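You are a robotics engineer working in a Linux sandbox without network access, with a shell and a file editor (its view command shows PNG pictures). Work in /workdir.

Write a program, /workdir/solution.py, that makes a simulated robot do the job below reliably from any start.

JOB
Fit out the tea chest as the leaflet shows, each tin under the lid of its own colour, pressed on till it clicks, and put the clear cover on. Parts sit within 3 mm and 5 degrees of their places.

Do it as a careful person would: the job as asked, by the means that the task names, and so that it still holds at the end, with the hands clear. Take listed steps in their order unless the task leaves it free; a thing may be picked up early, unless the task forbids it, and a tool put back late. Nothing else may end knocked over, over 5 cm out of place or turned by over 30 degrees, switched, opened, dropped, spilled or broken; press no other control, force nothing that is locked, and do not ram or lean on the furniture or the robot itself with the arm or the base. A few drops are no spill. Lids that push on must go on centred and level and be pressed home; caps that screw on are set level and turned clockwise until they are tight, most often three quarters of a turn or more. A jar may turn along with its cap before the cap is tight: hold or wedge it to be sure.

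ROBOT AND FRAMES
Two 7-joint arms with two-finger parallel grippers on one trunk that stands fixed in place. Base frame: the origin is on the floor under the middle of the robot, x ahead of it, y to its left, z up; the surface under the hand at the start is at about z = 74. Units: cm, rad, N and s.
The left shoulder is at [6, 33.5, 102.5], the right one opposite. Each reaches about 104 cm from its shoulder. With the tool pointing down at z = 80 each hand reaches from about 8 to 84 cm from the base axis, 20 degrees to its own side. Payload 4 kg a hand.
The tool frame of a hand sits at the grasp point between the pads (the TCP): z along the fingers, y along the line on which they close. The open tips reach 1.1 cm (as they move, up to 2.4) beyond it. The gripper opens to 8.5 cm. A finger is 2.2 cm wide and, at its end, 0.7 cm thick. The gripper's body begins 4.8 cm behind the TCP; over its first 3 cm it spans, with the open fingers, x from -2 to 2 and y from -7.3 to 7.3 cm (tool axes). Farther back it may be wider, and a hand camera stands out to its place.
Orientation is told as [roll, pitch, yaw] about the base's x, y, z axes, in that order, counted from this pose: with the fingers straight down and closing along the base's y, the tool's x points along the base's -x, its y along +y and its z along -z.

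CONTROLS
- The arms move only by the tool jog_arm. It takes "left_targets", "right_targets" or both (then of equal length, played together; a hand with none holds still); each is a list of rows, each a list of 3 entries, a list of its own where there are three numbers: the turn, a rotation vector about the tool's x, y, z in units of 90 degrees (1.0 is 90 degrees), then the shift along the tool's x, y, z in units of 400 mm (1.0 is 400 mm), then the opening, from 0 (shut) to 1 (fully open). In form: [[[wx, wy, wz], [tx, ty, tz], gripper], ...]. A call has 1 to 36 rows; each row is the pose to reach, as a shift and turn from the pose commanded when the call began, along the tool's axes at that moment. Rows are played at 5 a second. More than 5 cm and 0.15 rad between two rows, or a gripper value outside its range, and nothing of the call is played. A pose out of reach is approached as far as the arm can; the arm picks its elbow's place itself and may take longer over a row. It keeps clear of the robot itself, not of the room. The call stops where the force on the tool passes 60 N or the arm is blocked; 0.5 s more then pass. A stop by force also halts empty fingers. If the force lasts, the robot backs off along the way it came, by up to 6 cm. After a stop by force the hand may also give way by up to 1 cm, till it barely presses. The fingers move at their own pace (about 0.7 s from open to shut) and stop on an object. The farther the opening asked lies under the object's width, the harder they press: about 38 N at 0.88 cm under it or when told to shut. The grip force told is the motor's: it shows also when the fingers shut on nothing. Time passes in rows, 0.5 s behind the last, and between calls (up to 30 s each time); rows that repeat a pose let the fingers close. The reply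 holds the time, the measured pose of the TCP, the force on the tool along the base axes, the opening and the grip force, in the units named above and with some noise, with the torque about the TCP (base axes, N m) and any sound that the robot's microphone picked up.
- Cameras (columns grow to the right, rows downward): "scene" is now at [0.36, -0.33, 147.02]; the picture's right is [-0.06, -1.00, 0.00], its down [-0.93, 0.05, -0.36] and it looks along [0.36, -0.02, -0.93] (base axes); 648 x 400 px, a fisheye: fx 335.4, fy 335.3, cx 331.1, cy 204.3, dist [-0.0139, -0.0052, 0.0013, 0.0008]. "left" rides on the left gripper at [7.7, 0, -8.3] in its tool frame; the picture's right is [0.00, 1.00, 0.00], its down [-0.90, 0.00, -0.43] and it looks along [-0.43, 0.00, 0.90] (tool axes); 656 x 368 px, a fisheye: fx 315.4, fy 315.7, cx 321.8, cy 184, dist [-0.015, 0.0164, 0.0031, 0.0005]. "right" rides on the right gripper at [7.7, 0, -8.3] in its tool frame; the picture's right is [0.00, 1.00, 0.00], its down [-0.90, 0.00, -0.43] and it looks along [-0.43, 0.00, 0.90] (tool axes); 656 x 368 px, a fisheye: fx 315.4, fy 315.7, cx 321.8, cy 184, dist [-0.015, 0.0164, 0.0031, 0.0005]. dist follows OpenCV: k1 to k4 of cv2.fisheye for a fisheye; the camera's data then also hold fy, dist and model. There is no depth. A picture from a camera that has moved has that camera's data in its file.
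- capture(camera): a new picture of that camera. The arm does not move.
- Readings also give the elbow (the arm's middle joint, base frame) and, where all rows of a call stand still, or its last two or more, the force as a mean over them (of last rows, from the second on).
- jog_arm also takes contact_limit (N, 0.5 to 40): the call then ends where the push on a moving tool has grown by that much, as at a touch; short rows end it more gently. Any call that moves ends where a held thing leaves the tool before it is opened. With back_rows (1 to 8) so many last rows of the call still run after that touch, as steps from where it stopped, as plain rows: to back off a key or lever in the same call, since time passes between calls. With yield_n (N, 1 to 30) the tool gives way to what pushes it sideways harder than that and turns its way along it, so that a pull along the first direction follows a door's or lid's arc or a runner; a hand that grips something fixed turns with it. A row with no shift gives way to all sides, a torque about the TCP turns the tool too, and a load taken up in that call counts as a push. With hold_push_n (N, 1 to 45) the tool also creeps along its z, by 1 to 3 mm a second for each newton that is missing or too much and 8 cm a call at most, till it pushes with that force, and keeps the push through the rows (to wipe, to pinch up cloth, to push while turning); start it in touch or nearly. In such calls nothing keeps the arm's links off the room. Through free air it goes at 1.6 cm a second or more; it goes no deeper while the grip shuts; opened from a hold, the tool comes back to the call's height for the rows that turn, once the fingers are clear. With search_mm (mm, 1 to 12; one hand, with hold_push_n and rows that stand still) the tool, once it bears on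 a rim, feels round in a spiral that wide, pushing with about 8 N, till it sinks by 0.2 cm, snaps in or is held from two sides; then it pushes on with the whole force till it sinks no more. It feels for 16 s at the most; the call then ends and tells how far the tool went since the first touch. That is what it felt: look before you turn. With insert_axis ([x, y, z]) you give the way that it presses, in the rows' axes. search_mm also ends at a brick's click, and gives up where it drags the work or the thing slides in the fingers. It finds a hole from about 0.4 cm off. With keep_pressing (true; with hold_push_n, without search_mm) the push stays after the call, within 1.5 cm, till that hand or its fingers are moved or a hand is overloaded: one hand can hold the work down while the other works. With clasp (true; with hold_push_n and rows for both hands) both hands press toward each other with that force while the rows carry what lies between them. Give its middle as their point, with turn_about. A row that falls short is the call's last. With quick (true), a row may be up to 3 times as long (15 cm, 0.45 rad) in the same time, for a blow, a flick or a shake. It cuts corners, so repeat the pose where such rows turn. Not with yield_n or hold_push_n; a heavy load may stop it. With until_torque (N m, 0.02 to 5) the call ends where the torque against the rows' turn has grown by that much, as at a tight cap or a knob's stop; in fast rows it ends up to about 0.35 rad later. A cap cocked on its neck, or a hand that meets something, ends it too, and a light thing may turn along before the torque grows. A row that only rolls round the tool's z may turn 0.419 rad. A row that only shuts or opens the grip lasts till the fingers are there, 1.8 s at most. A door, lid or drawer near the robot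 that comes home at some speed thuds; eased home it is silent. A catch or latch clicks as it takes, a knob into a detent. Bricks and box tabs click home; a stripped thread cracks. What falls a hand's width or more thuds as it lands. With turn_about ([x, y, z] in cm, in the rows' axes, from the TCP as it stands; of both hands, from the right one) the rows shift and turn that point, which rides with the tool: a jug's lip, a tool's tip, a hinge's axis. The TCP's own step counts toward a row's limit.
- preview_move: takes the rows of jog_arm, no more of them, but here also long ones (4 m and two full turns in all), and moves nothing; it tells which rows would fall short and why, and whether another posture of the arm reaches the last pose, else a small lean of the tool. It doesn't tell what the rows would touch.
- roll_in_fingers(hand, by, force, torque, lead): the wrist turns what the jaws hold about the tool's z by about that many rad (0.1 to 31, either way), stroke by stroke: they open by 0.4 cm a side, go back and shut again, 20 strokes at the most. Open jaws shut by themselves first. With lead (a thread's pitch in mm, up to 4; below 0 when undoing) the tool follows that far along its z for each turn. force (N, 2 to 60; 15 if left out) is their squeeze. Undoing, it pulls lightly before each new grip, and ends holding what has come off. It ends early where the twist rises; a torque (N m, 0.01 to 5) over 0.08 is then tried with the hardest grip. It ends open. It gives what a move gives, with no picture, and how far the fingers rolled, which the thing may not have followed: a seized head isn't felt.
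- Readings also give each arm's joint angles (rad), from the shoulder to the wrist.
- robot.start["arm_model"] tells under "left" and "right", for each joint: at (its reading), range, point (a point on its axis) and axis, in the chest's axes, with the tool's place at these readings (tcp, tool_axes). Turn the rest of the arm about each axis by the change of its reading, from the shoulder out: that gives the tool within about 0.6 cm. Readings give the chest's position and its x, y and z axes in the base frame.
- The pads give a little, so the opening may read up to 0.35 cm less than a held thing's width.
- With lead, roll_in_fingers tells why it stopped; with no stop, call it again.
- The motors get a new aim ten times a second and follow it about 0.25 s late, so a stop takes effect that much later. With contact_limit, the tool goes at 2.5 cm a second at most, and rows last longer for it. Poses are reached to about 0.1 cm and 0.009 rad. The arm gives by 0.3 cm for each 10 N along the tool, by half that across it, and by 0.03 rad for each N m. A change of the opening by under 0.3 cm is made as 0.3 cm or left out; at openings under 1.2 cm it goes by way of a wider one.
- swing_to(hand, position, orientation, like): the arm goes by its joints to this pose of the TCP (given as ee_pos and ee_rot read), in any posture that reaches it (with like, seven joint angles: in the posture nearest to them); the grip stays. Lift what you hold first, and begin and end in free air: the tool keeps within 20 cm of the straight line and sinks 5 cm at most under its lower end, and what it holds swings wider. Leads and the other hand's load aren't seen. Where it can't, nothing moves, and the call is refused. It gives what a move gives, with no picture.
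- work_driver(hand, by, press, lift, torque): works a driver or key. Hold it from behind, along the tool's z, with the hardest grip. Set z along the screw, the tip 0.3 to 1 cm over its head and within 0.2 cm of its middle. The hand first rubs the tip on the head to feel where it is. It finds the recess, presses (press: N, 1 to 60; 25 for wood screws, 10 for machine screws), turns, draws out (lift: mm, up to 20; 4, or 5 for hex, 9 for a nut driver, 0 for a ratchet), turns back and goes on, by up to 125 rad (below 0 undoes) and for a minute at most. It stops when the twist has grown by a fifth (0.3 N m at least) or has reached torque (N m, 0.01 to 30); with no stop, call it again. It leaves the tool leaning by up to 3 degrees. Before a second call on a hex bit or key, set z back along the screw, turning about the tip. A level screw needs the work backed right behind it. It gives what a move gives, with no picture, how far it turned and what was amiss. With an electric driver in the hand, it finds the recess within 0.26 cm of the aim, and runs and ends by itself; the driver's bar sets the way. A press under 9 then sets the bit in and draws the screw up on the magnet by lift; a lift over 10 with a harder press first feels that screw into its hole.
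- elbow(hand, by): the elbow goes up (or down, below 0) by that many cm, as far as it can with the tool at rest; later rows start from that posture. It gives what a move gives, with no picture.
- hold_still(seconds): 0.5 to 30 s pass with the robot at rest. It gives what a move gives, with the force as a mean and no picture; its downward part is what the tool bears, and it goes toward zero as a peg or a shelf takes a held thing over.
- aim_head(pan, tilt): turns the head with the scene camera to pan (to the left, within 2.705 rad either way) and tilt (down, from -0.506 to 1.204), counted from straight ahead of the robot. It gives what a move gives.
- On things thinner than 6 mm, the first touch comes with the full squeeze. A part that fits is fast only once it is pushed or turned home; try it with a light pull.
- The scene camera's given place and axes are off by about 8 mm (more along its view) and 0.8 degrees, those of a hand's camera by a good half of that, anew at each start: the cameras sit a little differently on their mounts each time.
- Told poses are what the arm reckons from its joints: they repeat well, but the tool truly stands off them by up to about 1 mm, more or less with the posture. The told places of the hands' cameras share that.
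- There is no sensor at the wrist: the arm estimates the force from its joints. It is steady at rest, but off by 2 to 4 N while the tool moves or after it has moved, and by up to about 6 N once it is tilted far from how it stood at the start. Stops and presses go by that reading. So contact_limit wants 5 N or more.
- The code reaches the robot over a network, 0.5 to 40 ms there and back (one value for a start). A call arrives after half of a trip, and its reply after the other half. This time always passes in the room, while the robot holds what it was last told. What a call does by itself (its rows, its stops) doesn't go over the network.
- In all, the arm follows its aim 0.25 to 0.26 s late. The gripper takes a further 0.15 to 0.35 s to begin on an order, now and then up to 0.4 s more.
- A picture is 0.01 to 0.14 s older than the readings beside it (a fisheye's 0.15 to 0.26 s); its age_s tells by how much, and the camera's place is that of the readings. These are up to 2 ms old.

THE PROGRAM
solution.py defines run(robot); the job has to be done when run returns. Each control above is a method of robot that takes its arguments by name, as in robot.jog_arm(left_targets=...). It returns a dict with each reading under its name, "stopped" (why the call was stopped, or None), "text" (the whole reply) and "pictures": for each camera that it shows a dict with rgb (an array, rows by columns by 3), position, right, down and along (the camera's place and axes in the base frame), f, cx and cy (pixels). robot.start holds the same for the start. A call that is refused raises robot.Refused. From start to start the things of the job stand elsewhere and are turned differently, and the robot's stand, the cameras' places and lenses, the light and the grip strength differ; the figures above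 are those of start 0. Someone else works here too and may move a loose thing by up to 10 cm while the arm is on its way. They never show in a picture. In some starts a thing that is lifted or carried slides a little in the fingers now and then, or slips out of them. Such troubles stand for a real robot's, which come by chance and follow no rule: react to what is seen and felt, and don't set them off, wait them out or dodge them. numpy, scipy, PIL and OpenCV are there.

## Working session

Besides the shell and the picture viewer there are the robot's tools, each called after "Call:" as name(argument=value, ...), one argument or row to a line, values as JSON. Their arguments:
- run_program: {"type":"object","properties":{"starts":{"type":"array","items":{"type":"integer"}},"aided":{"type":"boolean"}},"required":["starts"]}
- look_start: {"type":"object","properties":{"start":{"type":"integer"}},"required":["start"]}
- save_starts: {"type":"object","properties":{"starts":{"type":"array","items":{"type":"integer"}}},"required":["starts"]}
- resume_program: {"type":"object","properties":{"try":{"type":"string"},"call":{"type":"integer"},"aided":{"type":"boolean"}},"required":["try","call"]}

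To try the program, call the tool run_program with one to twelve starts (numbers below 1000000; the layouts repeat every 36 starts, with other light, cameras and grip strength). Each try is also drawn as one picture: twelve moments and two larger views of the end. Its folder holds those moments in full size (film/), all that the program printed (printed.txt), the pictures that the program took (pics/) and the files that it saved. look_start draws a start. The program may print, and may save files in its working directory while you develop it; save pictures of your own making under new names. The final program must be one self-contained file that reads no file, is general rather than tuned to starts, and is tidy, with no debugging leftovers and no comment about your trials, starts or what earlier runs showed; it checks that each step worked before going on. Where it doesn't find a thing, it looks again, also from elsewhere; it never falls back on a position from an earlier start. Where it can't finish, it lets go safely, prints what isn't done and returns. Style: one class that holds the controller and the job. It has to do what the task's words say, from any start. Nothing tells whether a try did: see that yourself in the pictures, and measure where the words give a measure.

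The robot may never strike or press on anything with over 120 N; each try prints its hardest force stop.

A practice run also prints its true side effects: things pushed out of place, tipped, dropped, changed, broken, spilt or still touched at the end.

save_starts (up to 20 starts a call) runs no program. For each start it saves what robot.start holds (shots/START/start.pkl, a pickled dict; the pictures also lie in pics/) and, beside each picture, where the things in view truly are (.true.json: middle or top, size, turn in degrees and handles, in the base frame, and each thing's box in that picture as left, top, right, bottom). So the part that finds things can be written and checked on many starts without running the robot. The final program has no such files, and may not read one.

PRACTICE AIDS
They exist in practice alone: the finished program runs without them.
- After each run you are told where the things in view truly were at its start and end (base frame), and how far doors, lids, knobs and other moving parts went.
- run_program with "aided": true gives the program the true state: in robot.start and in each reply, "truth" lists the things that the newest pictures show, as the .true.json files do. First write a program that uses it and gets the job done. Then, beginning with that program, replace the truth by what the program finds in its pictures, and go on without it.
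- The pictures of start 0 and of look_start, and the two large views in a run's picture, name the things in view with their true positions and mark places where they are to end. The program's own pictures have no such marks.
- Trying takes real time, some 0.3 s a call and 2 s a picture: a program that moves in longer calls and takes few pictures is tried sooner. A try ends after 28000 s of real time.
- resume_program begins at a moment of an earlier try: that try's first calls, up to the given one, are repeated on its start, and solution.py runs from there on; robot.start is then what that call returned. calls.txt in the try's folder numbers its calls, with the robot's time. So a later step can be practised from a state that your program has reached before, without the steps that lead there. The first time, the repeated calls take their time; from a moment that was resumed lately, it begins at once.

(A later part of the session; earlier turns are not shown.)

```bash
cd /workdir; sed -n 620,1130p dev/job.py
```

```text
        An edge is of the kind `front` where the face under it shows, and else of the kind `back`.
        """
        rows = []
        for out, along, reach, half in (((1, 0, 0), (0, 1, 0), a, b), ((-1, 0, 0), (0, 1, 0), a, b),
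                                        ((0, 1, 0), (1, 0, 0), b, a), ((0, -1, 0), (1, 0, 0), b, a)):
            out, along = np.array(out, float), np.array(along, float)
            end = max(half - 0.35, 0.3 * half)
            for s in np.linspace(-end, end, max(4, int(half * 4))):
                point = np.array([x, 0, z]) + out * reach + along * s
                normal = -out if inward else out
                facing = (eye - point) @ normal / norm(eye - point)
                kind = back if facing < 0.01 else front if facing > 0.12 or front != BRIGHTNESS else None
                if kind is not None:
                    rows.append([*point, *along, *normal, kind])
        return rows

    @staticmethod
    def round_edges(eye, x, radius, z, back, front):
        """The same for a circle."""
        rows = []
        for angle in np.arange(48) * PI / 24:
            out = np.array([np.cos(angle), np.sin(angle), 0])
            point = np.array([x, 0, z]) + out * radius
            facing = (eye - point) @ out / norm(eye - point)
            kind = back if back == front or facing < 0.02 else front if facing > 0.12 else None
            if kind is not None:
                rows.append([*point, -out[1], out[0], 0, *out, kind])
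        return rows

    def outline(self, kind, eye):
        """The edges of a thing that can be measured from this eye, in the thing's frame."""
        box, circle = self.box_edges, self.round_edges
        if kind == "chest":
            rows = (box(eye, 0, *BASE_HALF, 0, None, REDNESS)
                    + box(eye, 0, *BASE_HALF, LEDGE, REDNESS, BRIGHTNESS)
                    + box(eye, 0, *LIP_HALF, RIM, REDNESS, BRIGHTNESS)
                    + box(eye, 0, *INSIDE_HALF, RIM, ANY, BRIGHTNESS, True))
            rows = [r for r in rows if r[9] != REDNESS or r[2] == 0 or not self.hidden(
                np.array(r[:3]) + 0.08 * np.array(r[6:9]), [2 * np.array(r[:3]) - eye],
                [(np.eye(4), [(0, 0, *BASE_HALF, 0, 0, LEDGE)])])[0]]
            for x, divider in zip(SLOTS, self.dividers):
                if divider.stage == "done" and self.dividers[-1].stage != "done":
                    rows += [r for r in box(eye, x, 0.25, 5.8, FLOOR + 3.4, BRIGHTNESS, BRIGHTNESS)
                             if r[4] and abs(r[1]) > 0.7]
        elif kind in HALF_LENGTH:
            half = HALF_LENGTH[kind]
            sides = box(eye, 0, half, 0.25, 3.4, BRIGHTNESS, BRIGHTNESS)
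            ends = box(eye, 0, 0.99 * half, 0.25, 3.4, ANY, None) + box(eye, 0, half, 0.25, 0, None, HUE)
            rows = [r for r in sides if r[3] and abs(r[0]) > 0.7] + [r for r in ends if r[4]]
        elif kind == "tin":
            rows = circle(eye, 0, 2.29, 5.17, DARKNESS, DARKNESS)
        elif kind == "lid":
            rows = circle(eye, 0, 2.75, 1.3, ANY, BRIGHTNESS) + circle(eye, 0, 2.75, 0, None, ANY)
        elif kind == "scoop":
            rows = box(eye, -1.4, 3.6, 0.58, 1.55, ANY, None) + box(eye, -1.4, 3.6, 0.58, 0.05, None, ANY)
            rows = [r for r in rows if r[0] < 1.8] + circle(eye, 3.55, 1.26, 2.2, DARKNESS, DARKNESS)
        else:
            rows = box(eye, 0, 2.97, 0.67, 5.95, REDNESS, None) + box(eye, 0, 2.97, 0.67, 4.55, None, REDNESS)
        return np.array(rows, float).reshape(-1, 10)

    def trace(self, view, edges, pose, camera, reach):
        """Where the picture shows each edge, up to `reach` pixels to the side of its model."""
        at = self.project(view, self.apply(pose, edges[:, :3]), camera)
        along = self.project(view, self.apply(pose, edges[:, :3] + 0.1 * edges[:, 3:6]), camera) - at
        outward = self.project(view, self.apply(pose, edges[:, :3] + 0.1 * edges[:, 6:9]), camera) - at
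        along /= norm(along, axis=1, keepdims=True)
        across = along[:, ::-1] * (-1, 1)
        across *= np.sign((across * outward).sum(1, keepdims=True))
        steps = np.arange(-reach - 2, reach + 2.1, 0.5)
        strip = (at[:, None, None] + steps[:, None, None] * across[:, None, None]
                 + np.arange(-1.5, 2)[:, None] * along[:, None, None])
        profile = self.sample(view.rgb, strip).mean(2)
        profile /= profile.mean((1, 2), keepdims=True) + 10
        slope = gaussian_filter1d(profile, 1.4, axis=1, order=1)
        shade = profile[:, :len(steps) // 3].mean(1, keepdims=True)
        shade /= norm(shade, axis=2, keepdims=True) + 1e-6
        signals = np.array([slope[..., 1] - slope[..., 0], -slope.mean(2), slope.mean(2),
                            norm(np.cross(slope, shade), axis=2), norm(slope, axis=2) / 1.5])
        rows = np.arange(len(edges))
        signal = signals[edges[:, 9].astype(int), rows]
        peak = (signal * (1 - 0.4 * (steps / reach) ** 2))[:, 4:-4].argmax(1) + 4
        around = peak[:, None] + (-1, 0, 1)
        peak = np.take_along_axis(around, np.take_along_axis(signal, around, 1).argmax(1)[:, None], 1)[:, 0]
        before, top, after = (signal[rows, peak + k] for k in (-1, 0, 1))
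        offset = steps[peak] + 0.25 * (before - after) / np.minimum(before - 2 * top + after, -1e-9)
        found = (top > 0.01) & (top >= before) & (top >= after)
        return at + across * np.where(found, offset, 0)[:, None], across, found

    def fit(self, views, thing, pose, slack, reaches, pivot=None, mount_slack=0.0):
        """Move the thing's model onto its edges in the views.

        `slack` is how far the pose may be off along and about the x, y, z of `pivot`, a frame on
        the thing (shifts, then yaw, pitch, roll). With `mount_slack` the camera's seat is fitted too.
        Gives the pose, the least share of confirmed edges in any view or direction, and the camera's shift.
        """
        pivot = np.eye(4) if pivot is None else pivot
        slack = np.r_[slack, mount_slack * np.array([1, 1, 1, 0.02, 0.02, 0.02])]
        free = np.flatnonzero(slack)
        x = np.zeros(len(free))
        others = [(t.pose, self.opaque(t)) for t in self.known(thing)]

        def unpack(values):
            change = np.zeros(12)
            change[free] = values * slack[free]
            return pose @ pivot @ self.frame(*change[:6]) @ inv(pivot), self.frame(*change[6:])

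        def misses(values):
            moved, shift = unpack(values)
            return [((self.project(view, self.apply(moved, points), view.pose @ shift) - at) * across).sum(1)
                    for view, points, at, across, _ in traces]

        sights = []
        for view in views:
            eye = view.pose[:3, 3]
            edges = self.outline(thing.kind, self.apply(inv(pose), eye))
            points = self.apply(pose, edges[:, :3] + 0.05 * edges[:, 6:9] + 0.04 * UP)
            beside = self.apply(pose, edges[:, :3] + 0.25 * edges[:, 6:9] + 0.04 * UP)
            seen = self.inside(view, self.project(view, points), 6)
            seen &= ~self.hidden(eye, points, others + view.blinds + [(pose, self.opaque(thing))])
            seen &= ~self.hidden(eye, beside, others + view.blinds)
            crosswise = np.abs(edges[:, 3]) < 0.7
            if thing is self.chest and (seen & crosswise).sum() < 10:
                seen &= ~crosswise
            if seen.sum() >= 8:
                sights.append((view, edges[seen]))
        if len(sights) <= len(views) / 2:
            return pose, 0.0, np.eye(4)
        for reach in reaches:
            moved, shift = unpack(x)
            traces = []
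            for view, edges in sights:
                at, across, found = self.trace(view, edges, moved, view.pose @ shift, reach)
                traces.append((view, edges[found, :3], at[found], across[found], found))
            for _ in range(4):
                miss = np.concatenate(misses(x))
                slopes = np.column_stack([(np.concatenate(misses(x + 1e-3 * e)) - miss) / 1e-3
                                          for e in np.eye(len(x))])
                weight = 1 / (1 + (4 * miss / reach) ** 2)
                x -= np.linalg.solve(slopes.T @ (slopes * weight[:, None]) + np.eye(len(x)),
                                     slopes.T @ (weight * miss) + x)
        for miss, (*_, found) in zip(misses(x), traces):
            found[found] = np.abs(miss) < 0.6 * reaches[-1]
        confirmed = np.concatenate([found for *_, found in traces])
        lengthwise = np.abs(np.concatenate([edges[:, 3] for _, edges in sights])) > 0.7
        shares = [found.mean() for *_, found in traces]
        shares += [confirmed[group].mean() for group in (lengthwise, ~lengthwise) if group.sum() > 3]
        moved, shift = unpack(x)
        return moved, min(shares), shift

    def fit_level(self, views, thing, pose, reaches=(9, 6, 4, 2.5, 2), rise=0.0):
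        """Fit a thing that stands level, at a height that is known within `rise`."""
        slack = (1, 1, rise, 0 if thing.kind in ROUND else 0.1, 0, 0)
        pose = self.fit(views, thing, pose, slack, reaches[:-2])[0]
        return self.fit(views, thing, pose, slack, reaches[-2:])[:2]

    # ---------------------------------------------------------------- moving

    def tool(self, hand):
        roll, pitch, yaw = self.state[hand + "_ee_rot"]
        return self.frame(*self.state[hand + "_ee_pos"], yaw, pitch, roll) @ TOOL_DOWN

    @staticmethod
    def stance(pose):
        """A tool's x, y, z, its yaw, and its swing from straight down about the base's x and y."""
        turn = Rotation.from_matrix((pose @ TOOL_DOWN)[:3, :3])
        yaw = 2 * np.arctan2(*turn.as_quat()[2:])
        return np.r_[pose[:3, 3], yaw, (turn * Rotation.from_rotvec(-yaw * UP)).as_rotvec()[:2]]

    def posed(self, stance):
        pose = self.frame(*stance[:4]) @ TOOL_DOWN
        pose[:3, :3] = Rotation.from_rotvec([*stance[4:], 0]).as_matrix() @ pose[:3, :3]
        return pose

    def yaw(self, pose):
        return self.stance(pose)[3]

    @staticmethod
    def to_wrist(hand, pose):
        """From the shoulder to the wrist, with the tool at this pose."""
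        return pose[..., :3, 3] - WRIST_LENGTH * pose[..., :3, 2] - SHOULDER * (1, SIDE[hand], 1)

    @staticmethod
    def bearing(hand, point):
        """The direction in which a point lies from the shoulder."""
        return np.arctan2(point[1] - SHOULDER[1] * SIDE[hand], point[0] - SHOULDER[0])

    def forearm(self, hand, pose):
        """The direction of the forearm, with the tool at this pose and the elbow up."""
        arm = self.to_wrist(hand, pose)
        length = norm(arm)
        fold = np.arccos(np.clip((length ** 2 + FOREARM ** 2 - UPPER_ARM ** 2) / (2 * length * FOREARM), -1, 1))
        rise = np.arcsin(arm[2] / length) - fold
        return np.r_[np.cos(rise) * arm[:2] / norm(arm[:2]), np.sin(rise)]

    def twist(self, hand, pose):
        """The tool's turn on the wrist; the last joint ends near 0 and near a full turn."""
        hinge = np.cross(self.forearm(hand, pose), pose[:3, 2])
        return np.arctan2(-hinge @ pose[:3, 0], hinge @ pose[:3, 1]) % (2 * PI)

    @staticmethod
    def nearest(height):
        """How near over the shoulder the wrist may come, before the arm folds up or the upper arm stands upright."""
        below_elbow = np.clip(UPPER_ARM * np.sin(STEEPEST) - height, 0, FOREARM)
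        return max(np.sqrt(max(REACH_MIN ** 2 - height ** 2, 0)),
                   UPPER_ARM * np.cos(STEEPEST) + np.sqrt(FOREARM ** 2 - below_elbow ** 2))

    def strain(self, hand, pose):
        """0 for a pose that is easy to reach, and about 1 for each cm that it is out of reach."""
        arm = self.to_wrist(hand, pose)
        forearm = self.forearm(hand, pose)
        bend = np.arccos(forearm @ pose[:3, 2])
        level = np.cross(UP, forearm) / norm(forearm[:2])
        folded = np.cross(forearm, pose[:3, 2]) @ level + abs(pose[:3, 2] @ level)
        return (max(0, norm(arm) - REACH_MAX) + max(0, self.nearest(arm[2]) - norm(arm[:2]))
                + 10 * (max(0, bend - 1.95) + max(0, 0.25 - min(bend, folded)))
                + 10 * max(0, abs(self.twist(hand, pose) - PI) - (PI - 0.4)))

    def jog(self, hand, poses, **options):
        """Play these poses; gives whether the hand got to the last one unhindered."""
        poses = list(poses)
        while poses:
            back, rows = inv(self.tool(hand)), []
            while poses and len(rows) < 36:
                step = back @ poses[0]
                turn = Rotation.from_matrix(step[:3, :3]).as_rotvec()
                if rows and norm(turn) > 2.9:
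                    break
                rows.append([(turn / (PI / 2)).tolist(), (step[:3, 3] / 40).tolist(),
                             float(np.clip(self.opening[hand] / 8.5, 0, 1))])
                aim = poses.pop(0)
            self.state = self.robot.jog_arm(**{hand + "_targets": rows}, **options)
            self.clicked |= bool(re.search("^heard.*(snap|click)", self.state["text"], re.MULTILINE))
            miss = inv(aim) @ self.tool(hand)
            if self.state["stopped"] or norm(miss[:3, 3]) > 1.0 or np.trace(miss[:3, :3]) < 2.997:
                return False
        return True

    def line(self, start, end, step, turn=0.0):
        """Poses at most `step` apart on the straight way between two, with a yaw of about `turn`."""
        a, b = self.stance(start), self.stance(end)
        b[3] += 2 * PI * np.round((a[3] + turn - b[3]) / (2 * PI))
        count = int(np.ceil(max(norm((b - a)[:3]) / step, (abs((b - a)[3]) + norm((b - a)[4:])) / 0.14, 1)))
        return [self.posed(a + (b - a) * k / count) for k in range(1, count + 1)]

    def move(self, hand, pose, step=2.0, rest=0, **options):
        return self.jog(hand, self.line(self.tool(hand), pose, step) + [pose] * rest, **options)

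    def bulk(self, hand):
        """Outer points of the hand and of what it holds, in the tool's frame."""
        points, part = self.hand_points(self.opening[hand]), self.held[hand]
        if part:
            points = np.r_[points, self.apply(part.grip, self.skin(SOLIDS[part.kind], 1.5)[:, :3])]
        return points

    def leaflet_room(self, points):
        """How far the nearest of the points is from the leaflet or from the wall behind it."""
        wall = 17 - self.apply(inv(self.leaflet.pose), points)[..., 1]
        return np.minimum(self.clearance(points, [(self.leaflet.pose, SOLIDS["leaflet"])]), wall).min(-1)

    def off_leaflet(self, pose, points):
        """The pose, drawn back as far as it takes to keep these points of the tool off the leaflet."""
        while self.leaflet.pose is not None and self.leaflet_room(self.apply(pose, points)) < 2.2:
            pose = self.frame(x=-1) @ pose
        return pose

    def within_reach(self, hand, pose):
        """The pose, shifted level to or from the shoulder as far as the arm's reach asks."""
        arm = self.to_wrist(hand, pose)
        flat = norm(arm[:2])
        least, most = self.nearest(arm[2]), np.sqrt(max((REACH_MAX + 0.8) ** 2 - arm[2] ** 2, 1))
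        return self.frame(*(arm[:2] / flat * (np.clip(flat, least, most) - flat))) @ pose

    def travel(self, hand, goal, rest=3):
        """Go to a pose over the top of all things and round the leaflet, turning as the wrist allows."""
        def aloft(pose):
            lift = max(0, CLEAR - self.apply(pose, bulk)[:, 2].min())
            return self.within_reach(hand, self.raised(pose, lift))

        bulk, start = self.bulk(hand), self.tool(hand)
        up, over = aloft(start), aloft(goal)
        arms = [self.to_wrist(hand, p) for p in (up, over)]
        wanted = (self.twist(hand, over) - PI + SIDE[hand] * self.state[hand + "_joint angles"][6]
                  + np.arctan2(arms[1][1], arms[1][0]) - np.arctan2(arms[0][1], arms[0][0]))
        way = self.line(up, over, 3.5, wanted)
        if len(way) > 1:
            way = [self.off_leaflet(aloft(pose), bulk) for pose in [up, *way]]
        poses = []
        for pose in [up, *way, over, goal]:
            last = poses[-1] if poses else start
            if np.abs(pose - last).max() > 1e-3:
                poses += self.line(last, pose, 2.0 if pose is up or pose is goal else 3.6)
        return self.jog(hand, poses + [goal] * rest)

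    def set_opening(self, hand, width):
        self.opening[hand] = width
        self.jog(hand, [self.tool(hand)] * 2)

    def contorted(self, hand):
        """Whether the shoulder or the wrist has turned over, so that its joints will soon be at their ends."""
        joints = self.state[hand + "_joint angles"]
        return joints[1] < 0 or abs(joints[4]) > 1.7

    def park(self, hand):
        """Take a hand to its own side, out of the other's way and the head's view, with the elbow up."""
        goal = self.frame(41, 51 * SIDE[hand], 97, PI) @ TOOL_DOWN
        arrived = norm(self.tool(hand)[:3, 3] - goal[:3, 3]) < 1 or self.travel(hand, goal)
        if not arrived or self.contorted(hand):
            self.move(hand, self.within_reach(hand, self.raised(self.tool(hand), 6)))
            self.state = self.robot.swing_to(hand=hand, position=goal[:3, 3].tolist(),
                                             orientation=[0, 0, PI], like=ELBOW_UP)

    def take_over(self, hand):
        """Make a hand ready to work, with the other one out of its way."""
        self.park("left" if hand == "right" else "right")
        if self.contorted(hand):
            self.park(hand)

    def viewpoint(self, hand, target, yaw, distance, pitch=0.3):
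        """A pose in reach from which the hand's camera looks at the target."""
        mount, bulk = self.mount[hand], self.bulk(hand)
        options = []
        for more in (0, 0.15, -0.15, -0.3, 0.3, -0.45):
            for roll in (0, 0.15, -0.15, 0.3, -0.3):
                pose = self.frame(yaw=yaw, pitch=pitch + more, roll=roll) @ TOOL_DOWN
                pose[:3, 3] = target - pose[:3, :3] @ (mount[:3, 3] + distance * mount[:3, 2])
                cramped = max(0, 2.5 - self.leaflet_room(self.apply(pose, bulk)))
                options.append((0.3 * (self.strain(hand, pose) + cramped) + abs(more) + 1.5 * abs(roll), pose))
        return self.off_leaflet(self.within_reach(hand, min(options, key=lambda o: o[0])[1]), bulk)

    def look_at(self, hand, thing, distance, aside=0.0):
        """A picture of a thing from above, taken with the wrist turned about as it is."""
        self.opening[hand] = self.opening[hand] if self.held[hand] else 8.5
        yaw = self.yaw(self.tool(hand))
        top = self.apply(thing.pose, min(max(solid[6] for solid in SOLIDS[thing.kind]), 6) * UP)
        target = self.apply(self.frame(*top, yaw), (0, aside, 0))
        self.travel(hand, self.viewpoint(hand, target, yaw, distance))
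        return self.past_load(self.look(hand))

    def survey(self, hand, point, distance, aside=0):
        """Pictures of a place from four sides; with `aside` it lies off the pictures' middle."""
        self.take_over(hand)
        self.opening[hand] = 8.5
        bearing = self.bearing(hand, point)
        views = []
        for twist in (0.8, 2.35, 3.9, 5.45)[::1 if self.twist(hand, self.tool(hand)) < PI else -1]:
            target = self.apply(self.frame(*point, bearing + twist), (0, aside * np.sin(2 * twist), 0))
            self.travel(hand, self.viewpoint(hand, target, bearing + twist, distance, 0))
            views.append(self.look(hand))
        return views

    # ---------------------------------------------------------------- taking stock

    def head_views(self, blinds=()):
        """Pictures of the whole table, with the hands out of the way and the head turned anew for each."""
        for hand in SIDE:
            self.park(hand)
        for pan, tilt in ((0, 1.0), (0.3, 0.9), (-0.3, 0.9), (0, 1.2)):
            self.robot.aim_head(pan=pan, tilt=tilt)
            self.state = self.robot.hold_still(seconds=0.5)
            view = self.look("scene")
            view.blinds += blinds
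            yield view

    def overview(self, things):
        """Find things with the head's camera, looking again in other ways for those it misses."""
        for view in self.head_views():
            missing = []
            for thing in things:
                pose, score = self.search(view, thing)
                if score > 0.55:
                    self.note(thing, pose)
                else:
                    missing.append(thing)
            things = missing
            if not things:
                break
        return things

    def note(self, thing, pose):
        """Record a thing's pose, with those of the parts that it carries."""
        if thing is self.chest and thing.pose is not None:
            if pose[:3, 0] @ thing.pose[:3, 0] < 0:
                pose = pose @ self.frame(yaw=PI)
            for part in self.parts:
                if part.stage in ("placed", "done"):
                    part.pose = pose @ inv(thing.pose) @ part.pose
        if thing is self.rack:
            for divider, y in zip(self.dividers, RACK_ROWS):
                if divider.racked:
                    divider.pose = pose @ self.frame(0, y, RACK_FLOOR)
        if thing is self.leaflet:
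            self.table = self.apply(pose, TABLE_FROM_LEAFLET)
        thing.pose = pose

    def calibrate(self, hand):
        """Measure the chest, and how the camera sits on the hand, from four sides."""
        for _ in range(3):
            middle = self.apply(self.chest.pose, 3 * UP)
            views = self.survey(hand, middle, 23, 6)
            pose = self.search(views[-1], self.chest, middle)[0]
            pose = self.fit_level(views[-1:], self.chest, pose, (12, 9, 6, 4, 3))[0]
            for reaches in ((16, 12, 8, 5), (4, 2.5, 2)):
                pose, share, shift = self.fit(views, self.chest, pose, (1, 1, 0, 0.1, 0, 0), reaches,
                                              mount_slack=0.5)
                for view in views:
                    view.pose = view.pose @ shift
            if share > 0.6:
                self.mount[hand] = inv(views[0].tool) @ views[0].pose
                self.chest.pose = max((pose, pose @ self.frame(yaw=PI)),
                                      key=lambda p: self.gap_contrast(views, self.chest, p))
                return
            self.overview([self.chest])
        raise RuntimeError("the chest could not be measured")

    def locate(self, view, part):
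        """Measure a part that stands about where it was last seen; gives whether it was found."""
        pose, score = part.pose, 1.0
        if part.racked:
            row = self.frame(0, RACK_ROWS[[d is part for d in self.dividers].index(True)], RACK_FLOOR)
            pose, score = self.search(view, self.rack, self.rack.pose[:3, 3])
            pose = pose @ row if score > 0.5 else part.pose
        elif part.kind not in HALF_LENGTH:
            pose, score = self.search(view, part, part.pose[:3, 3])
        if score < 0.5 and not part.racked:
            return False
        pose, share = self.fit_level([view], part, pose, (14, 9, 6, 4, 2.5, 2))
        if share > SEEN and part.racked:
            self.note(self.rack, pose @ inv(row))
        elif share > SEEN:
            part.pose = pose
        return share > SEEN

    def locate_neighbours(self, view, part):
        for other in self.known(part):
            if other.kind in ROUND and other.stage == "ready" and norm((other.pose - part.pose)[:3, 3]) < 20:
                self.locate(view, other)

    def find(self, hand, thing):
        """Look for an upright thing from higher up; gives whether it was found."""
        view = self.look_at(hand, thing, 28, 9 * (thing.kind == "tin"))
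        pose, score = self.search(view, thing, thing.pose[:3, 3], 16)
        if thing is self.chest:
            pose, score = max((self.fit_level([view], thing, guess, (12, 9, 6, 4, 3, 2))
                               for guess in (thing.pose, pose)), key=lambda fit: fit[1])
        if score > 0.6:
            self.note(thing, pose)
        return score > 0.6

    def find_anywhere(self, hand, thing):
        """Look for a thing with the hand's camera, and else with the head's; gives whether the hand's saw it."""
        close = self.find(hand, thing)
        if not close and self.overview([thing]):
            raise RuntimeError(f"the {thing.name} is not to be found")
        return close

    def find_fallen(self, part):
        """Find a part however it lies: round the place where it was lost, or else anywhere on the table."""
        middle, visited = self.middle(part), []
        best, most = None, FAINT
        for attempt in range(5):
            near = self.apply(part.pose, middle)
            visited.append((self.frame(*near), [(0, 0, 0, 0, 6, -6, 4)]))
            views = self.survey("left" if near[1] > 0 else "right", near, 24)
            self.locate_neighbours(views[attempt % 4], part)
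            part.pose, quality = self.search_fallen(views, part, near)
            if quality > most and norm(self.apply(part.pose, middle) - near) < 9:
                best, most = self.settled(views, part, part.pose), quality
            if quality < PLAIN:
                elsewhere = self.search_fallen(list(self.head_views(visited)), part)
                part.pose, quality = max((part.pose, quality), elsewhere, key=lambda lead: lead[1])
            if best is not None and quality <= most:
                break
        if best is None:
            raise RuntimeError(f"the {part.name} is not to be found")
        part.pose = best

    # ---------------------------------------------------------------- planning a grasp

    def grasps(self, part):
        """Ways to hold a part: the tool's pose in the part's frame, and the width between the pads.

        A grasp that is not `direct` only serves to set the part down at a handier place.
        """
        kind = part.kind
        for x, z, yaw, awkward in GRASPS[kind]:
            width = 6.0 if abs(np.sin(yaw)) > 0.5 else WIDTH[kind]
            for lean in (0, 0.1, -0.1, 0.2, -0.2, 0.3, -0.3, 0.4, -0.4, 0.5, -0.5, 0.6, 0.7):
                lift = 0 if kind in HALF_LENGTH else 1.1 * abs(np.sin(lean))
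                pose = self.frame(x, 0, z + lift, yaw, lean) @ self.frame(z=self.tip(width)) @ TOOL_DOWN
                direct = abs(lean) < 0.55 and (kind != "scoop" or -0.55 < lean * np.cos(yaw) < 0.15)
                cost = (25 if kind in HALF_LENGTH else 4) * abs(lean) + 4 * (not direct) + awkward
                yield SimpleNamespace(pose=pose, width=width, upright=True, direct=direct, cost=cost)

    def homes(self, part):
        """The poses that a part may have in the chest, in the chest's frame."""
        if part.kind == "scoop":
            return [part.home @ self.frame(5, pitch=SCOOP_TILT) @ self.frame(-5)]
        turns = {"short": (0, PI), "cover": (0, PI), "long": (0,)}.get(part.kind, PI / 4 + np.arange(4) * PI / 2)
        return [part.home @ self.frame(yaw=turn) for turn in turns]

    def reach_cost(self, hand, pose, lift):
        return 5 * max(self.strain(hand, pose), self.strain(hand, self.raised(pose, lift)))

    def plan(self, part):
        """The best hand and grasp for taking the part from where it is to where it belongs."""
        turns = CIRCLE if part.kind in ROUND else [0]
        tilts = {"short": 0.03, "long": 0.03, "scoop": 0.1}.get(part.kind, 0) * np.arange(-3, 4)
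        tilts = np.unique(tilts)
        scenery = self.scenery(part)
        options = []
        for grasp in self.grasps(part):
```

```bash
cd /workdir; sed -n 1130,1480p dev/job.py
```

```text
        for grasp in self.grasps(part):
            opening = grasp.width + GAP[part.kind]
            points = np.r_[self.hand_points(opening), self.hand_points(grasp.width)]
            tips = self.apply(grasp.pose, self.tip(grasp.width) * UP)
            picks = [part.pose @ self.frame(*tips + abs(tilt) * UP, turn, 0, tilt) @ self.frame(*-tips) @ grasp.pose
                     for turn in turns for tilt in tilts]
            room = self.clearance(np.array([self.apply(p, points) for p in picks]), scenery).min(1)
            extras = 6 * np.maximum(0, 1.2 - room) + 30 * np.abs(np.tile(tilts, len(turns)))
            for hand in SIDE:
                places = [self.chest.pose @ home @ grasp.pose for home in self.homes(part)]
                twists = np.array([self.twist(hand, p) for p in places])
                costs = [self.reach_cost(hand, p, 5) * grasp.direct for p in places] + 0.15 * np.abs(twists - PI)
                now = self.twist(hand, self.tool(hand))
                for pick, extra in zip(picks, extras):
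                    twist = self.twist(hand, pick)
                    total = (grasp.cost + extra + self.reach_cost(hand, pick, 4) + 0.1 * abs(twist - now)
                             + self.misses(part, pick)
                             + 0.01 * norm(self.to_wrist(hand, pick)) + min(costs + 0.15 * np.abs(twists - twist)))
                    options.append(SimpleNamespace(cost=total, hand=hand, pick=pick, grasp=grasp, opening=opening))
        return min(options, key=lambda option: option.cost)

    # ---------------------------------------------------------------- picking up

    def holds(self, hand):
        """Whether the fingers still have their part; one that is gone is taken to lie below them."""
        part = self.held[hand]
        if part and abs(self.state[hand + "_width"] - part.grasp.width + 0.03) > 0.38:
            x, y = (self.tool(hand) @ part.grip)[:2, 3]
            part.pose, part.stage, self.held[hand] = self.frame(x, y, TABLE), "astray", None
            home = self.chest.pose @ part.home
            if norm(home[:2, 3] - (x, y)) < {"scoop": 5, "short": 1, "long": 1}.get(part.kind, 0):
                part.pose, part.stage = home, "placed"
            self.move(hand, self.within_reach(hand, self.raised(self.tool(hand), 4)))
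        return self.held[hand] is not None

    def lookout(self, hand, part, pick, higher):
        """A pose over this one from which the camera sees a divider from above, other parts from the side."""
        if part.kind in HALF_LENGTH:
            return self.viewpoint(hand, self.apply(part.pose, 3.4 * UP), self.yaw(pick), 21 + higher)
        away = self.frame(yaw=self.yaw(pick))[:3, 0]
        offset = (pick[:3, :3] @ CAMERA_PLACE) @ away
        pose = self.frame(*away * min(0, -7 - offset)) @ self.raised(pick, 6.5 + higher)
        return self.off_leaflet(self.within_reach(hand, pose), self.bulk(hand))

    def approach(self, part):
        """Bring a hand over the part and measure it; gives the plan to take it, or None."""
        plan = self.plan(part)
        for attempt in range(5):
            hand, expected = plan.hand, part.pose
            self.take_over(hand)
            self.opening[hand] = 8.5
            self.travel(hand, self.lookout(hand, part, plan.pick, 1.5 * attempt))
            view = self.look(hand)
            found = self.locate(view, part)
            if found:
                self.locate_neighbours(view, part)
            elif part.racked:
                self.find_anywhere(hand, self.rack)
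            elif part.kind in HALF_LENGTH or not self.find(hand, part):
                break
            plan = self.plan(part)
            if found and plan.hand == hand and norm((part.pose - expected)[:3, 3]) < 3.5:
                return plan
        part.stage, part.racked = "astray", False
        return None

    def grab(self, part, plan, start=None):
        """Come to a part from `start`, or from above, and shut the fingers; gives whether it is held."""
        hand, grasp = plan.hand, plan.grasp
        self.opening[hand] = plan.opening
        if start is None:
            top = part.pose[2, 3] + max(solid[6] for solid in SOLIDS[part.kind])
            start = self.raised(plan.pick, top + 1.2 - self.apply(plan.pick, self.bulk(hand))[:, 2].min())
        part.missed.append(plan.pick)
        if not self.travel(hand, start, rest=2):
            return False
        self.move(hand, plan.pick, step=0.5, contact_limit=10)
        if norm((self.tool(hand) - plan.pick)[:3, 3]) < 0.35:
            self.set_opening(hand, max(0, grasp.width - 1.0))
            width = self.state[hand + "_width"]
            if abs(width - grasp.width) < 0.4:
                part.grip = inv(grasp.pose)
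                part.grip[[0, 2], 3] = (inv(self.tool(hand)) @ part.pose)[[0, 2], 3]
                part.grasp, part.hand, part.pose = grasp, hand, None
                part.racked, part.doubt, part.missed = False, None, []
                self.held[hand] = part
                return True
            self.set_opening(hand, max(plan.opening, width + 0.6))
        self.move(hand, start)
        return False

    def pick(self, part, plan, start=None):
        """Take the part and lift it; gives whether it came along. If not, it is sought where it was."""
        before = part.pose, part.stage
        if self.grab(part, plan, start):
            self.move(plan.hand, self.within_reach(plan.hand, self.raised(self.tool(plan.hand), 2.0)), step=0.7)
        if not self.holds(plan.hand):
            part.pose, part.stage = before
        return self.held[plan.hand] is not None

    def release(self, hand, pose):
        """Let go of the part at this pose, and draw the fingers up and away."""
        part, self.held[hand] = self.held[hand], None
        part.pose = pose
        self.set_opening(hand, part.grasp.width + (0.4 if part.kind == "scoop" else 1.0))
        self.move(hand, self.within_reach(hand, self.raised(self.tool(hand), 3.5)), step=1.2)

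    def unhandiness(self, points, hands):
        """How far each point is out of easy reach of the nearest of these hands, or near the table's edge."""
        reach = np.min([norm(points[..., :2] - SHOULDER[:2] * (1, SIDE[hand]), axis=-1) for hand in hands], 0)
        brink = np.maximum(0, np.abs(points - self.table)[..., :2] - TABLE_HALF + 12).sum(-1)
        return 0.4 * np.maximum(0, np.abs(reach - 50) - 14) + brink

    def free_place(self, hand, part, attitude, tried):
        """A pose on the bare table, away from those tried, where the hand can set the part down in this attitude."""
        spots = np.insert(self.spots(2.5), 2, TABLE, axis=1)
        points = self.apply(attitude, self.skin(SOLIDS[part.kind], 0.7)[:, :3])
        scenery = self.scenery(part) + [(pose, SOLIDS[part.kind]) for pose in tried]
        bulk = np.r_[self.bulk(hand), self.hand_points(part.grasp.width + 2)]
        room = self.clearance(spots + 0.3 * UP, scenery) - norm(points[:, :2], axis=1).max()
        costs = (np.maximum(0, 6 - room) + 3 * self.unhandiness(spots, [hand])
                 + 0.05 * norm(spots - self.chest.pose[:3, 3], axis=1))
        now = self.twist(hand, self.tool(hand))
        options = []
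        for k, yaw in itertools.product(np.argsort(costs)[:12], CIRCLE):
            pose = self.frame(*spots[k] - points[:, 2].min() * UP, yaw) @ attitude
            tool = self.holding(part, pose)
            cramped = max(0, 2.5 - self.clearance(self.apply(tool, bulk), scenery).min())
            twist = self.twist(hand, tool)
            options.append((costs[k] + 5 * cramped + self.reach_cost(hand, tool, 5)
                            + 0.15 * abs(twist - now) + 0.2 * abs(twist - PI), pose))
        return min(options, key=lambda option: option[0])[1]

    def put_down(self, hand):
        """Set the held part down on the table, upright if the grip allows that."""
        part, attitude, tried = self.held[hand], np.eye(4), []
        if not part.grasp.upright:
            attitude[:3, :3] = (TOOL_DOWN @ part.grip)[:3, :3]
        while self.holds(hand):
            pose = self.free_place(hand, part, attitude, tried)
            tried.append(pose)
            self.travel(hand, self.holding(part, pose, 4.5))
            if self.holds(hand):
                self.move(hand, self.holding(part, pose, -1.0), step=0.4, contact_limit=12)
            if self.holds(hand) and (self.height_over(part, pose) < 1.5 or len(tried) > 3):
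                self.release(hand, pose)

    # ---------------------------------------------------------------- setting a fallen part up again

    def pinches(self, part):
        """Ways to hold a part from any side, each with how much it is to be avoided."""
        x, _, half, thick, _, low, high = SOLIDS[part.kind][0]
        if part.kind in ROUND:
            heights, width = ((1.3, 2.6, 4.3), 5.05) if part.kind == "tin" else ((0.65,), 5.5)
            high = SOLIDS[part.kind][-1][6]
            groups = [([self.frame(z=z, yaw=yaw) for z in heights for yaw in CIRCLE], width, 0)]
            xs, short_of_axis = [0], 2.2
        else:
            xs, z, short_of_axis = x + np.linspace(-1, 1, 7) * (half - 1.2), (low + high) / 2, 0
            heights = (z - 0.8, z + 0.8) if part.kind in HALF_LENGTH else (z,)
            groups = [([self.frame(x, 0, z, yaw) for x in xs for z in heights for yaw in (0, PI)], 2 * thick, 0)]
        if part is not self.cover:
            groups.append(([self.frame(x, 0, (low + high) / 2, roll=s * PI / 2) for x in xs for s in (-1, 1)],
                           high - low, short_of_axis))
        leans = [self.frame(pitch=lean) for lean in CIRCLE]
        for (lines, width, back), bite in itertools.product(groups, (0.15, 0.4, 0.8, 1.3)):
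            hand = self.hand_points(width)
            reach = self.frame(z=self.tip(width) - bite + back) @ TOOL_DOWN
            for line, lean in itertools.product(lines, leans):
                pose = line @ lean @ reach
                upright = (abs(pose[2, 1]) < 0.1 and pose[2, 2] < -0.45
                           and self.apply(pose, hand)[:, 2].min() > 0.1)
                yield SimpleNamespace(pose=pose, width=width, upright=upright, direct=False,
                                      cost=2 * (1.3 - bite) + back / 2 + 0.1 * abs(line[0, 3]))

    def room(self, tools, points, scenery):
        """For each pose of a tool, how free these points of it are, there and on the way in."""
        points = np.vstack([points - back * UP for back in (0, 2.5, 5)])
        world = np.einsum("nij,pj->npi", tools[:, :3, :3], points) + tools[:, None, :3, 3]
        return self.clearance(world, scenery).min(1), world[..., 2].min(1) - TABLE

    def surroundings(self, part):
        return [s for s in self.scenery(part) if self.clearance(part.pose[:3, 3], [s]) < 26]

    @staticmethod
    def misses(part, pick):
        """How often about this grasp has missed the part where it lies."""
        return sum(np.abs(pick - missed).max() < 0.8 for missed in part.missed)

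    def plan_fetch(self, part):
        """The best hand and pinch for lifting a part as it lies, with the plan to hand it over if need be.

        Gives None if no pinch has room and is in reach.
        """
        scenery = self.surroundings(part)
        options = []
        for width, group in itertools.groupby(self.pinches(part), lambda grasp: grasp.width):
            ways = []
            for grasp, tilt in itertools.product(group, (0, 0.25, 0.5) if width < 1.5 else (0,)):
                pick = part.pose @ grasp.pose
                if pick[2, 2] < -0.45 and tilt < abs(pick[2, 1]) + 0.15:
                    pick = self.turned(pick, (self.tip(width) - 0.3) * UP, 0, 0, np.copysign(tilt, pick[2, 1]))
                    ways.append((grasp, pick, grasp.cost + 4 * (not grasp.upright) + 6 * tilt))
            picks = np.array([way[1] for way in ways]).reshape(-1, 4, 4)
            shut, above = self.room(picks, self.hand_points(width), scenery)
            for gap in (1.2, 2.4):
                points = self.hand_points(width + gap)
                room = np.minimum(shut, self.room(picks, points, scenery)[0])
                own = self.room(picks, points, [(part.pose, SOLIDS[part.kind])])[0]
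                extras = (4 * np.maximum(0, 0.8 - room) + 30 * np.maximum(0, 0.1 - np.minimum(room, own))
                          + 60 * np.maximum(0, 0.05 - above) + 3 * (1 + picks[:, 2, 2]) + 1.5 * (gap < 2))
                options += [SimpleNamespace(cost=cost + extra, hand=hand, pick=pick, grasp=grasp,
                                            opening=width + gap, passing=None)
                            for (grasp, pick, cost), extra in zip(ways, extras) for hand in SIDE
                            if cost + extra < HOPELESS and norm(self.to_wrist(hand, pick)) < REACH_MAX + 1]
        plans = sorted(options, key=lambda plan: plan.cost)[:800]
        for plan in plans:
            plan.cost += (self.reach_cost(plan.hand, plan.pick, 5) + 3 * self.misses(part, plan.pick)
                          + 0.01 * norm(self.to_wrist(plan.hand, plan.pick)))
        tried = []
        for plan in sorted((plan for plan in plans if plan.cost < HOPELESS), key=lambda plan: plan.cost):
            if plan.grasp.upright:
                tried.append(plan)
                break
            if len(tried) < 6 and all(np.abs(plan.pick - other.pick).max() > 0.9 for other in tried):
                plan.passing = self.plan_passing(plan.hand, part, plan.grasp)
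                plan.cost += plan.passing.cost
                tried.append(plan)
        return min(tried, key=lambda plan: plan.cost, default=None)

    def sweeps(self, points, scenery):
        """For a part with these points: level shifts toward free room in easy reach, each with its cost."""
        lengths = np.arange(0, 9.1, 0.5)
        for angle in CIRCLE:
            way = np.array([np.cos(angle), np.sin(angle), 0])
            track = points + lengths[:, None, None] * way
            room = self.clearance(track, scenery)
            squeeze = np.maximum.accumulate(np.maximum(0, min(room[0].min(), 0) - room.min(1)))
            costs = (2 * np.maximum(0, 4 - room) + self.unhandiness(track, SIDE)).mean(1)
            costs += 15 * squeeze + 0.05 * lengths + 2 * np.maximum(0, 3 - lengths) - costs[0]
            yield costs.min(), way, lengths[costs.argmin()]

    def plan_shove(self, part):
        """The best hand, first pose and shift for pushing a part with the shut fingertips."""
        scenery, own = self.surroundings(part), [(part.pose, SOLIDS[part.kind])]
        points, fingers = self.apply(part.pose, self.skin(own[0][1], 0.8)[:, :3]), self.hand_points(0)
        middle = points.mean(0)
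        stances = [(hand, abs(lean), self.touching(
            self.frame(yaw=self.bearing(hand, middle), pitch=-lean) @ self.frame(yaw=twist) @ TOOL_DOWN, 0))
            for hand in SIDE for lean in (-0.35, 0, 0.35, 0.7, 1.0) for twist in (PI / 2, PI, -PI / 2)]
        options = []
        for cost, way, length in sorted(self.sweeps(points, scenery), key=lambda sweep: sweep[0])[:12]:
            across = (points - middle) @ np.cross(UP, way)
            for aside, height, back in itertools.product((0, -0.4, 0.4, -0.8, 0.8), (0.1, 0.5, 0.8), (2, 3.5)):
                lane = points[np.abs(across - aside * across.max()) < 0.9]
                level = max(lane[:, 2].min() + height * np.ptp(lane[:, 2]), TABLE + 0.15)
                lane = lane[lane[:, 2] > min(level, lane[:, 2].max() - 0.1)]
                start = self.frame(*lane[(lane @ way).argmin(), :2] - back * way[:2], level)
                shift = self.frame(*(length + back - 1) * way)
                options += [SimpleNamespace(cost=cost + 2 * abs(aside) + 2 * lean + height + 0.2 * back, hand=hand,
                                            start=start @ pose, shift=shift) for hand, lean, pose in stances]
        best = None
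        for plan in sorted(options, key=lambda option: option.cost):
            if best and plan.cost > best.cost:
                break
            plan.cost += (5 * max(self.strain(plan.hand, pose) for pose in (plan.start, plan.shift @ plan.start))
                          + 3 * self.misses(part, plan.start))
            if not best or plan.cost < best.cost:
                descent = self.apply(plan.start, fingers) + np.arange(0, 7, 1.5)[:, None, None] * UP
                track = descent[0] + np.linspace(0, 1, 9)[:, None, None] * plan.shift[:3, 3]
                room = min(self.clearance(descent, scenery + own).min(), self.clearance(track, scenery).min())
                plan.cost += 3 * max(0, 1 - room) + 20 * max(0, 0.2 - room)
                best = plan if not best or plan.cost < best.cost else best
        return best

    def shove(self, part):
        """Push a part that cannot be taken where it lies."""
        plan = self.plan_shove(part)
        hand, start = plan.hand, plan.start
        self.take_over(hand)
        self.opening[hand] = 0
        part.missed.append(start)
        if self.travel(hand, self.raised(start, 4)) and self.move(hand, start, step=0.5, contact_limit=10):
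            self.move(hand, plan.shift @ start, step=0.4, contact_limit=10)
            part.pose = self.frame(*(self.tool(hand) - start)[:3, 3] * (0.8, 0.8, 0)) @ part.pose
        self.move(hand, self.within_reach(hand, self.frame(*4 * UP - 0.2 * plan.shift[:3, 3]) @ self.tool(hand)))

    def plan_passing(self, giver, part, given):
        """How and where the other hand takes over a part that is held by the given grasp, to stand it up."""
        taker = "left" if giver == "right" else "right"
        obstacles = [(given.pose, self.hand_solids(given.width + 1) + HAND_BODY)]
        grasps = [grasp for grasp in self.pinches(part) if grasp.upright]
        width, poses = grasps[0].width, np.array([grasp.pose for grasp in grasps])
        points = np.r_[self.hand_points(width), self.skin(self.hand_solids(width + 2.4) + HAND_BODY, 3)[:, :3]]
        costs = 4 * np.maximum(0, 1.5 - self.room(poses, points, obstacles)[0]) + 3 * (1 + poses[:, 2, 2])
        costs += 10 * np.maximum(0, poses[:, :3, 2] @ given.pose[:3, 2] - 0.1) + [g.cost for g in grasps]
        options = []
        for k in np.argsort(costs)[:16]:
            tools = {giver: given.pose, taker: poses[k]}
            apart = (tools["right"] - tools["left"])[:3, 2]
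            facing = np.eye(4)
            facing[:3, :3] = Rotation.align_vectors([(0, 1, 0)], [apart])[0].as_matrix()
            hull = np.vstack([self.apply(tool, points[::4]) for tool in tools.values()])
            for x, pitch in itertools.product((44, 56), CIRCLE):
                pose = self.frame(x, 0, 0, 0, pitch) @ facing
                pose = self.raised(pose, CLEAR + 1 - self.apply(pose, hull)[:, 2].min())
                cost = costs[k] + 0.1 * (pose[2, 3] - CLEAR)
                for hand, tool in tools.items():
                    cost += (5 * self.strain(hand, pose @ tool) + 0.3 * abs(self.twist(hand, pose @ tool) - PI)
                             + 3 * max(0, (pose @ tool)[2, 2] + 0.3))
                options.append(SimpleNamespace(cost=cost, hand=taker, pick=pose @ poses[k], grasp=grasps[k],
                                               opening=width + 2.4, pose=pose))
        return min(options, key=lambda option: option.cost)

    def hand_over(self, giver, part, plan):
        """Pass the part to the other hand; gives the hand that has it afterwards."""
        if not self.travel(giver, plan.pose @ inv(part.grip)) or not self.holds(giver):
            return giver
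        part.pose, opening = self.tool(giver) @ part.grip, part.grasp.width + 1.6
        if not self.grab(part, plan, plan.pick @ self.frame(z=-9)):
            part.pose = None
            self.park(plan.hand)
            return giver
        self.held[giver] = None
        self.set_opening(giver, opening)
        self.move(giver, self.tool(giver) @ self.frame(z=-9), step=1.0)
        self.park(giver)
        return plan.hand

    def recover(self, part):
        """Find a part that may lie anyhow; unless it stands in its place, the rack or the open, stand it up."""
        self.find_fallen(part)
        middle = self.middle(part)
        at_home = inv(self.chest.pose @ part.home) @ part.pose
        lined_up = abs(at_home[0, 0]) if part.kind in ("short", "cover") else at_home[0, 0]
        if (norm(self.apply(at_home, middle) - middle) < 0.6 and at_home[2, 2] > 0.98
                and (part.kind in ROUND or lined_up > 0.98) and part.kind != "lid" and part.doubt != "wrong"):
            part.pose = self.chest.pose @ part.home @ self.frame(*at_home[:2, 3], 0, self.figures(at_home)[3])
            part.stage = "done" if part.doubt == "unseen" else "placed"
            return
        x, y, z, yaw, _, _ = self.figures(part.pose)
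        in_rack = part.kind in HALF_LENGTH and norm(self.rack.pose[:2, 3] - (x, y)) < 6
        floor, leeway = (TABLE + RACK_FLOOR, 4) if in_rack else (TABLE, 1)
        if part.pose[2, 2] > 1 - 0.001 * leeway and abs(z - floor) < 0.1 * leeway and len(part.missed) % 3 < 2:
            part.pose, part.stage = self.frame(x, y, floor, yaw), "ready"
            return
        plan = self.plan_fetch(part) if len(part.missed) % 3 < 2 else None
        if not plan:
            self.shove(part)
            return
        hand = plan.hand
```

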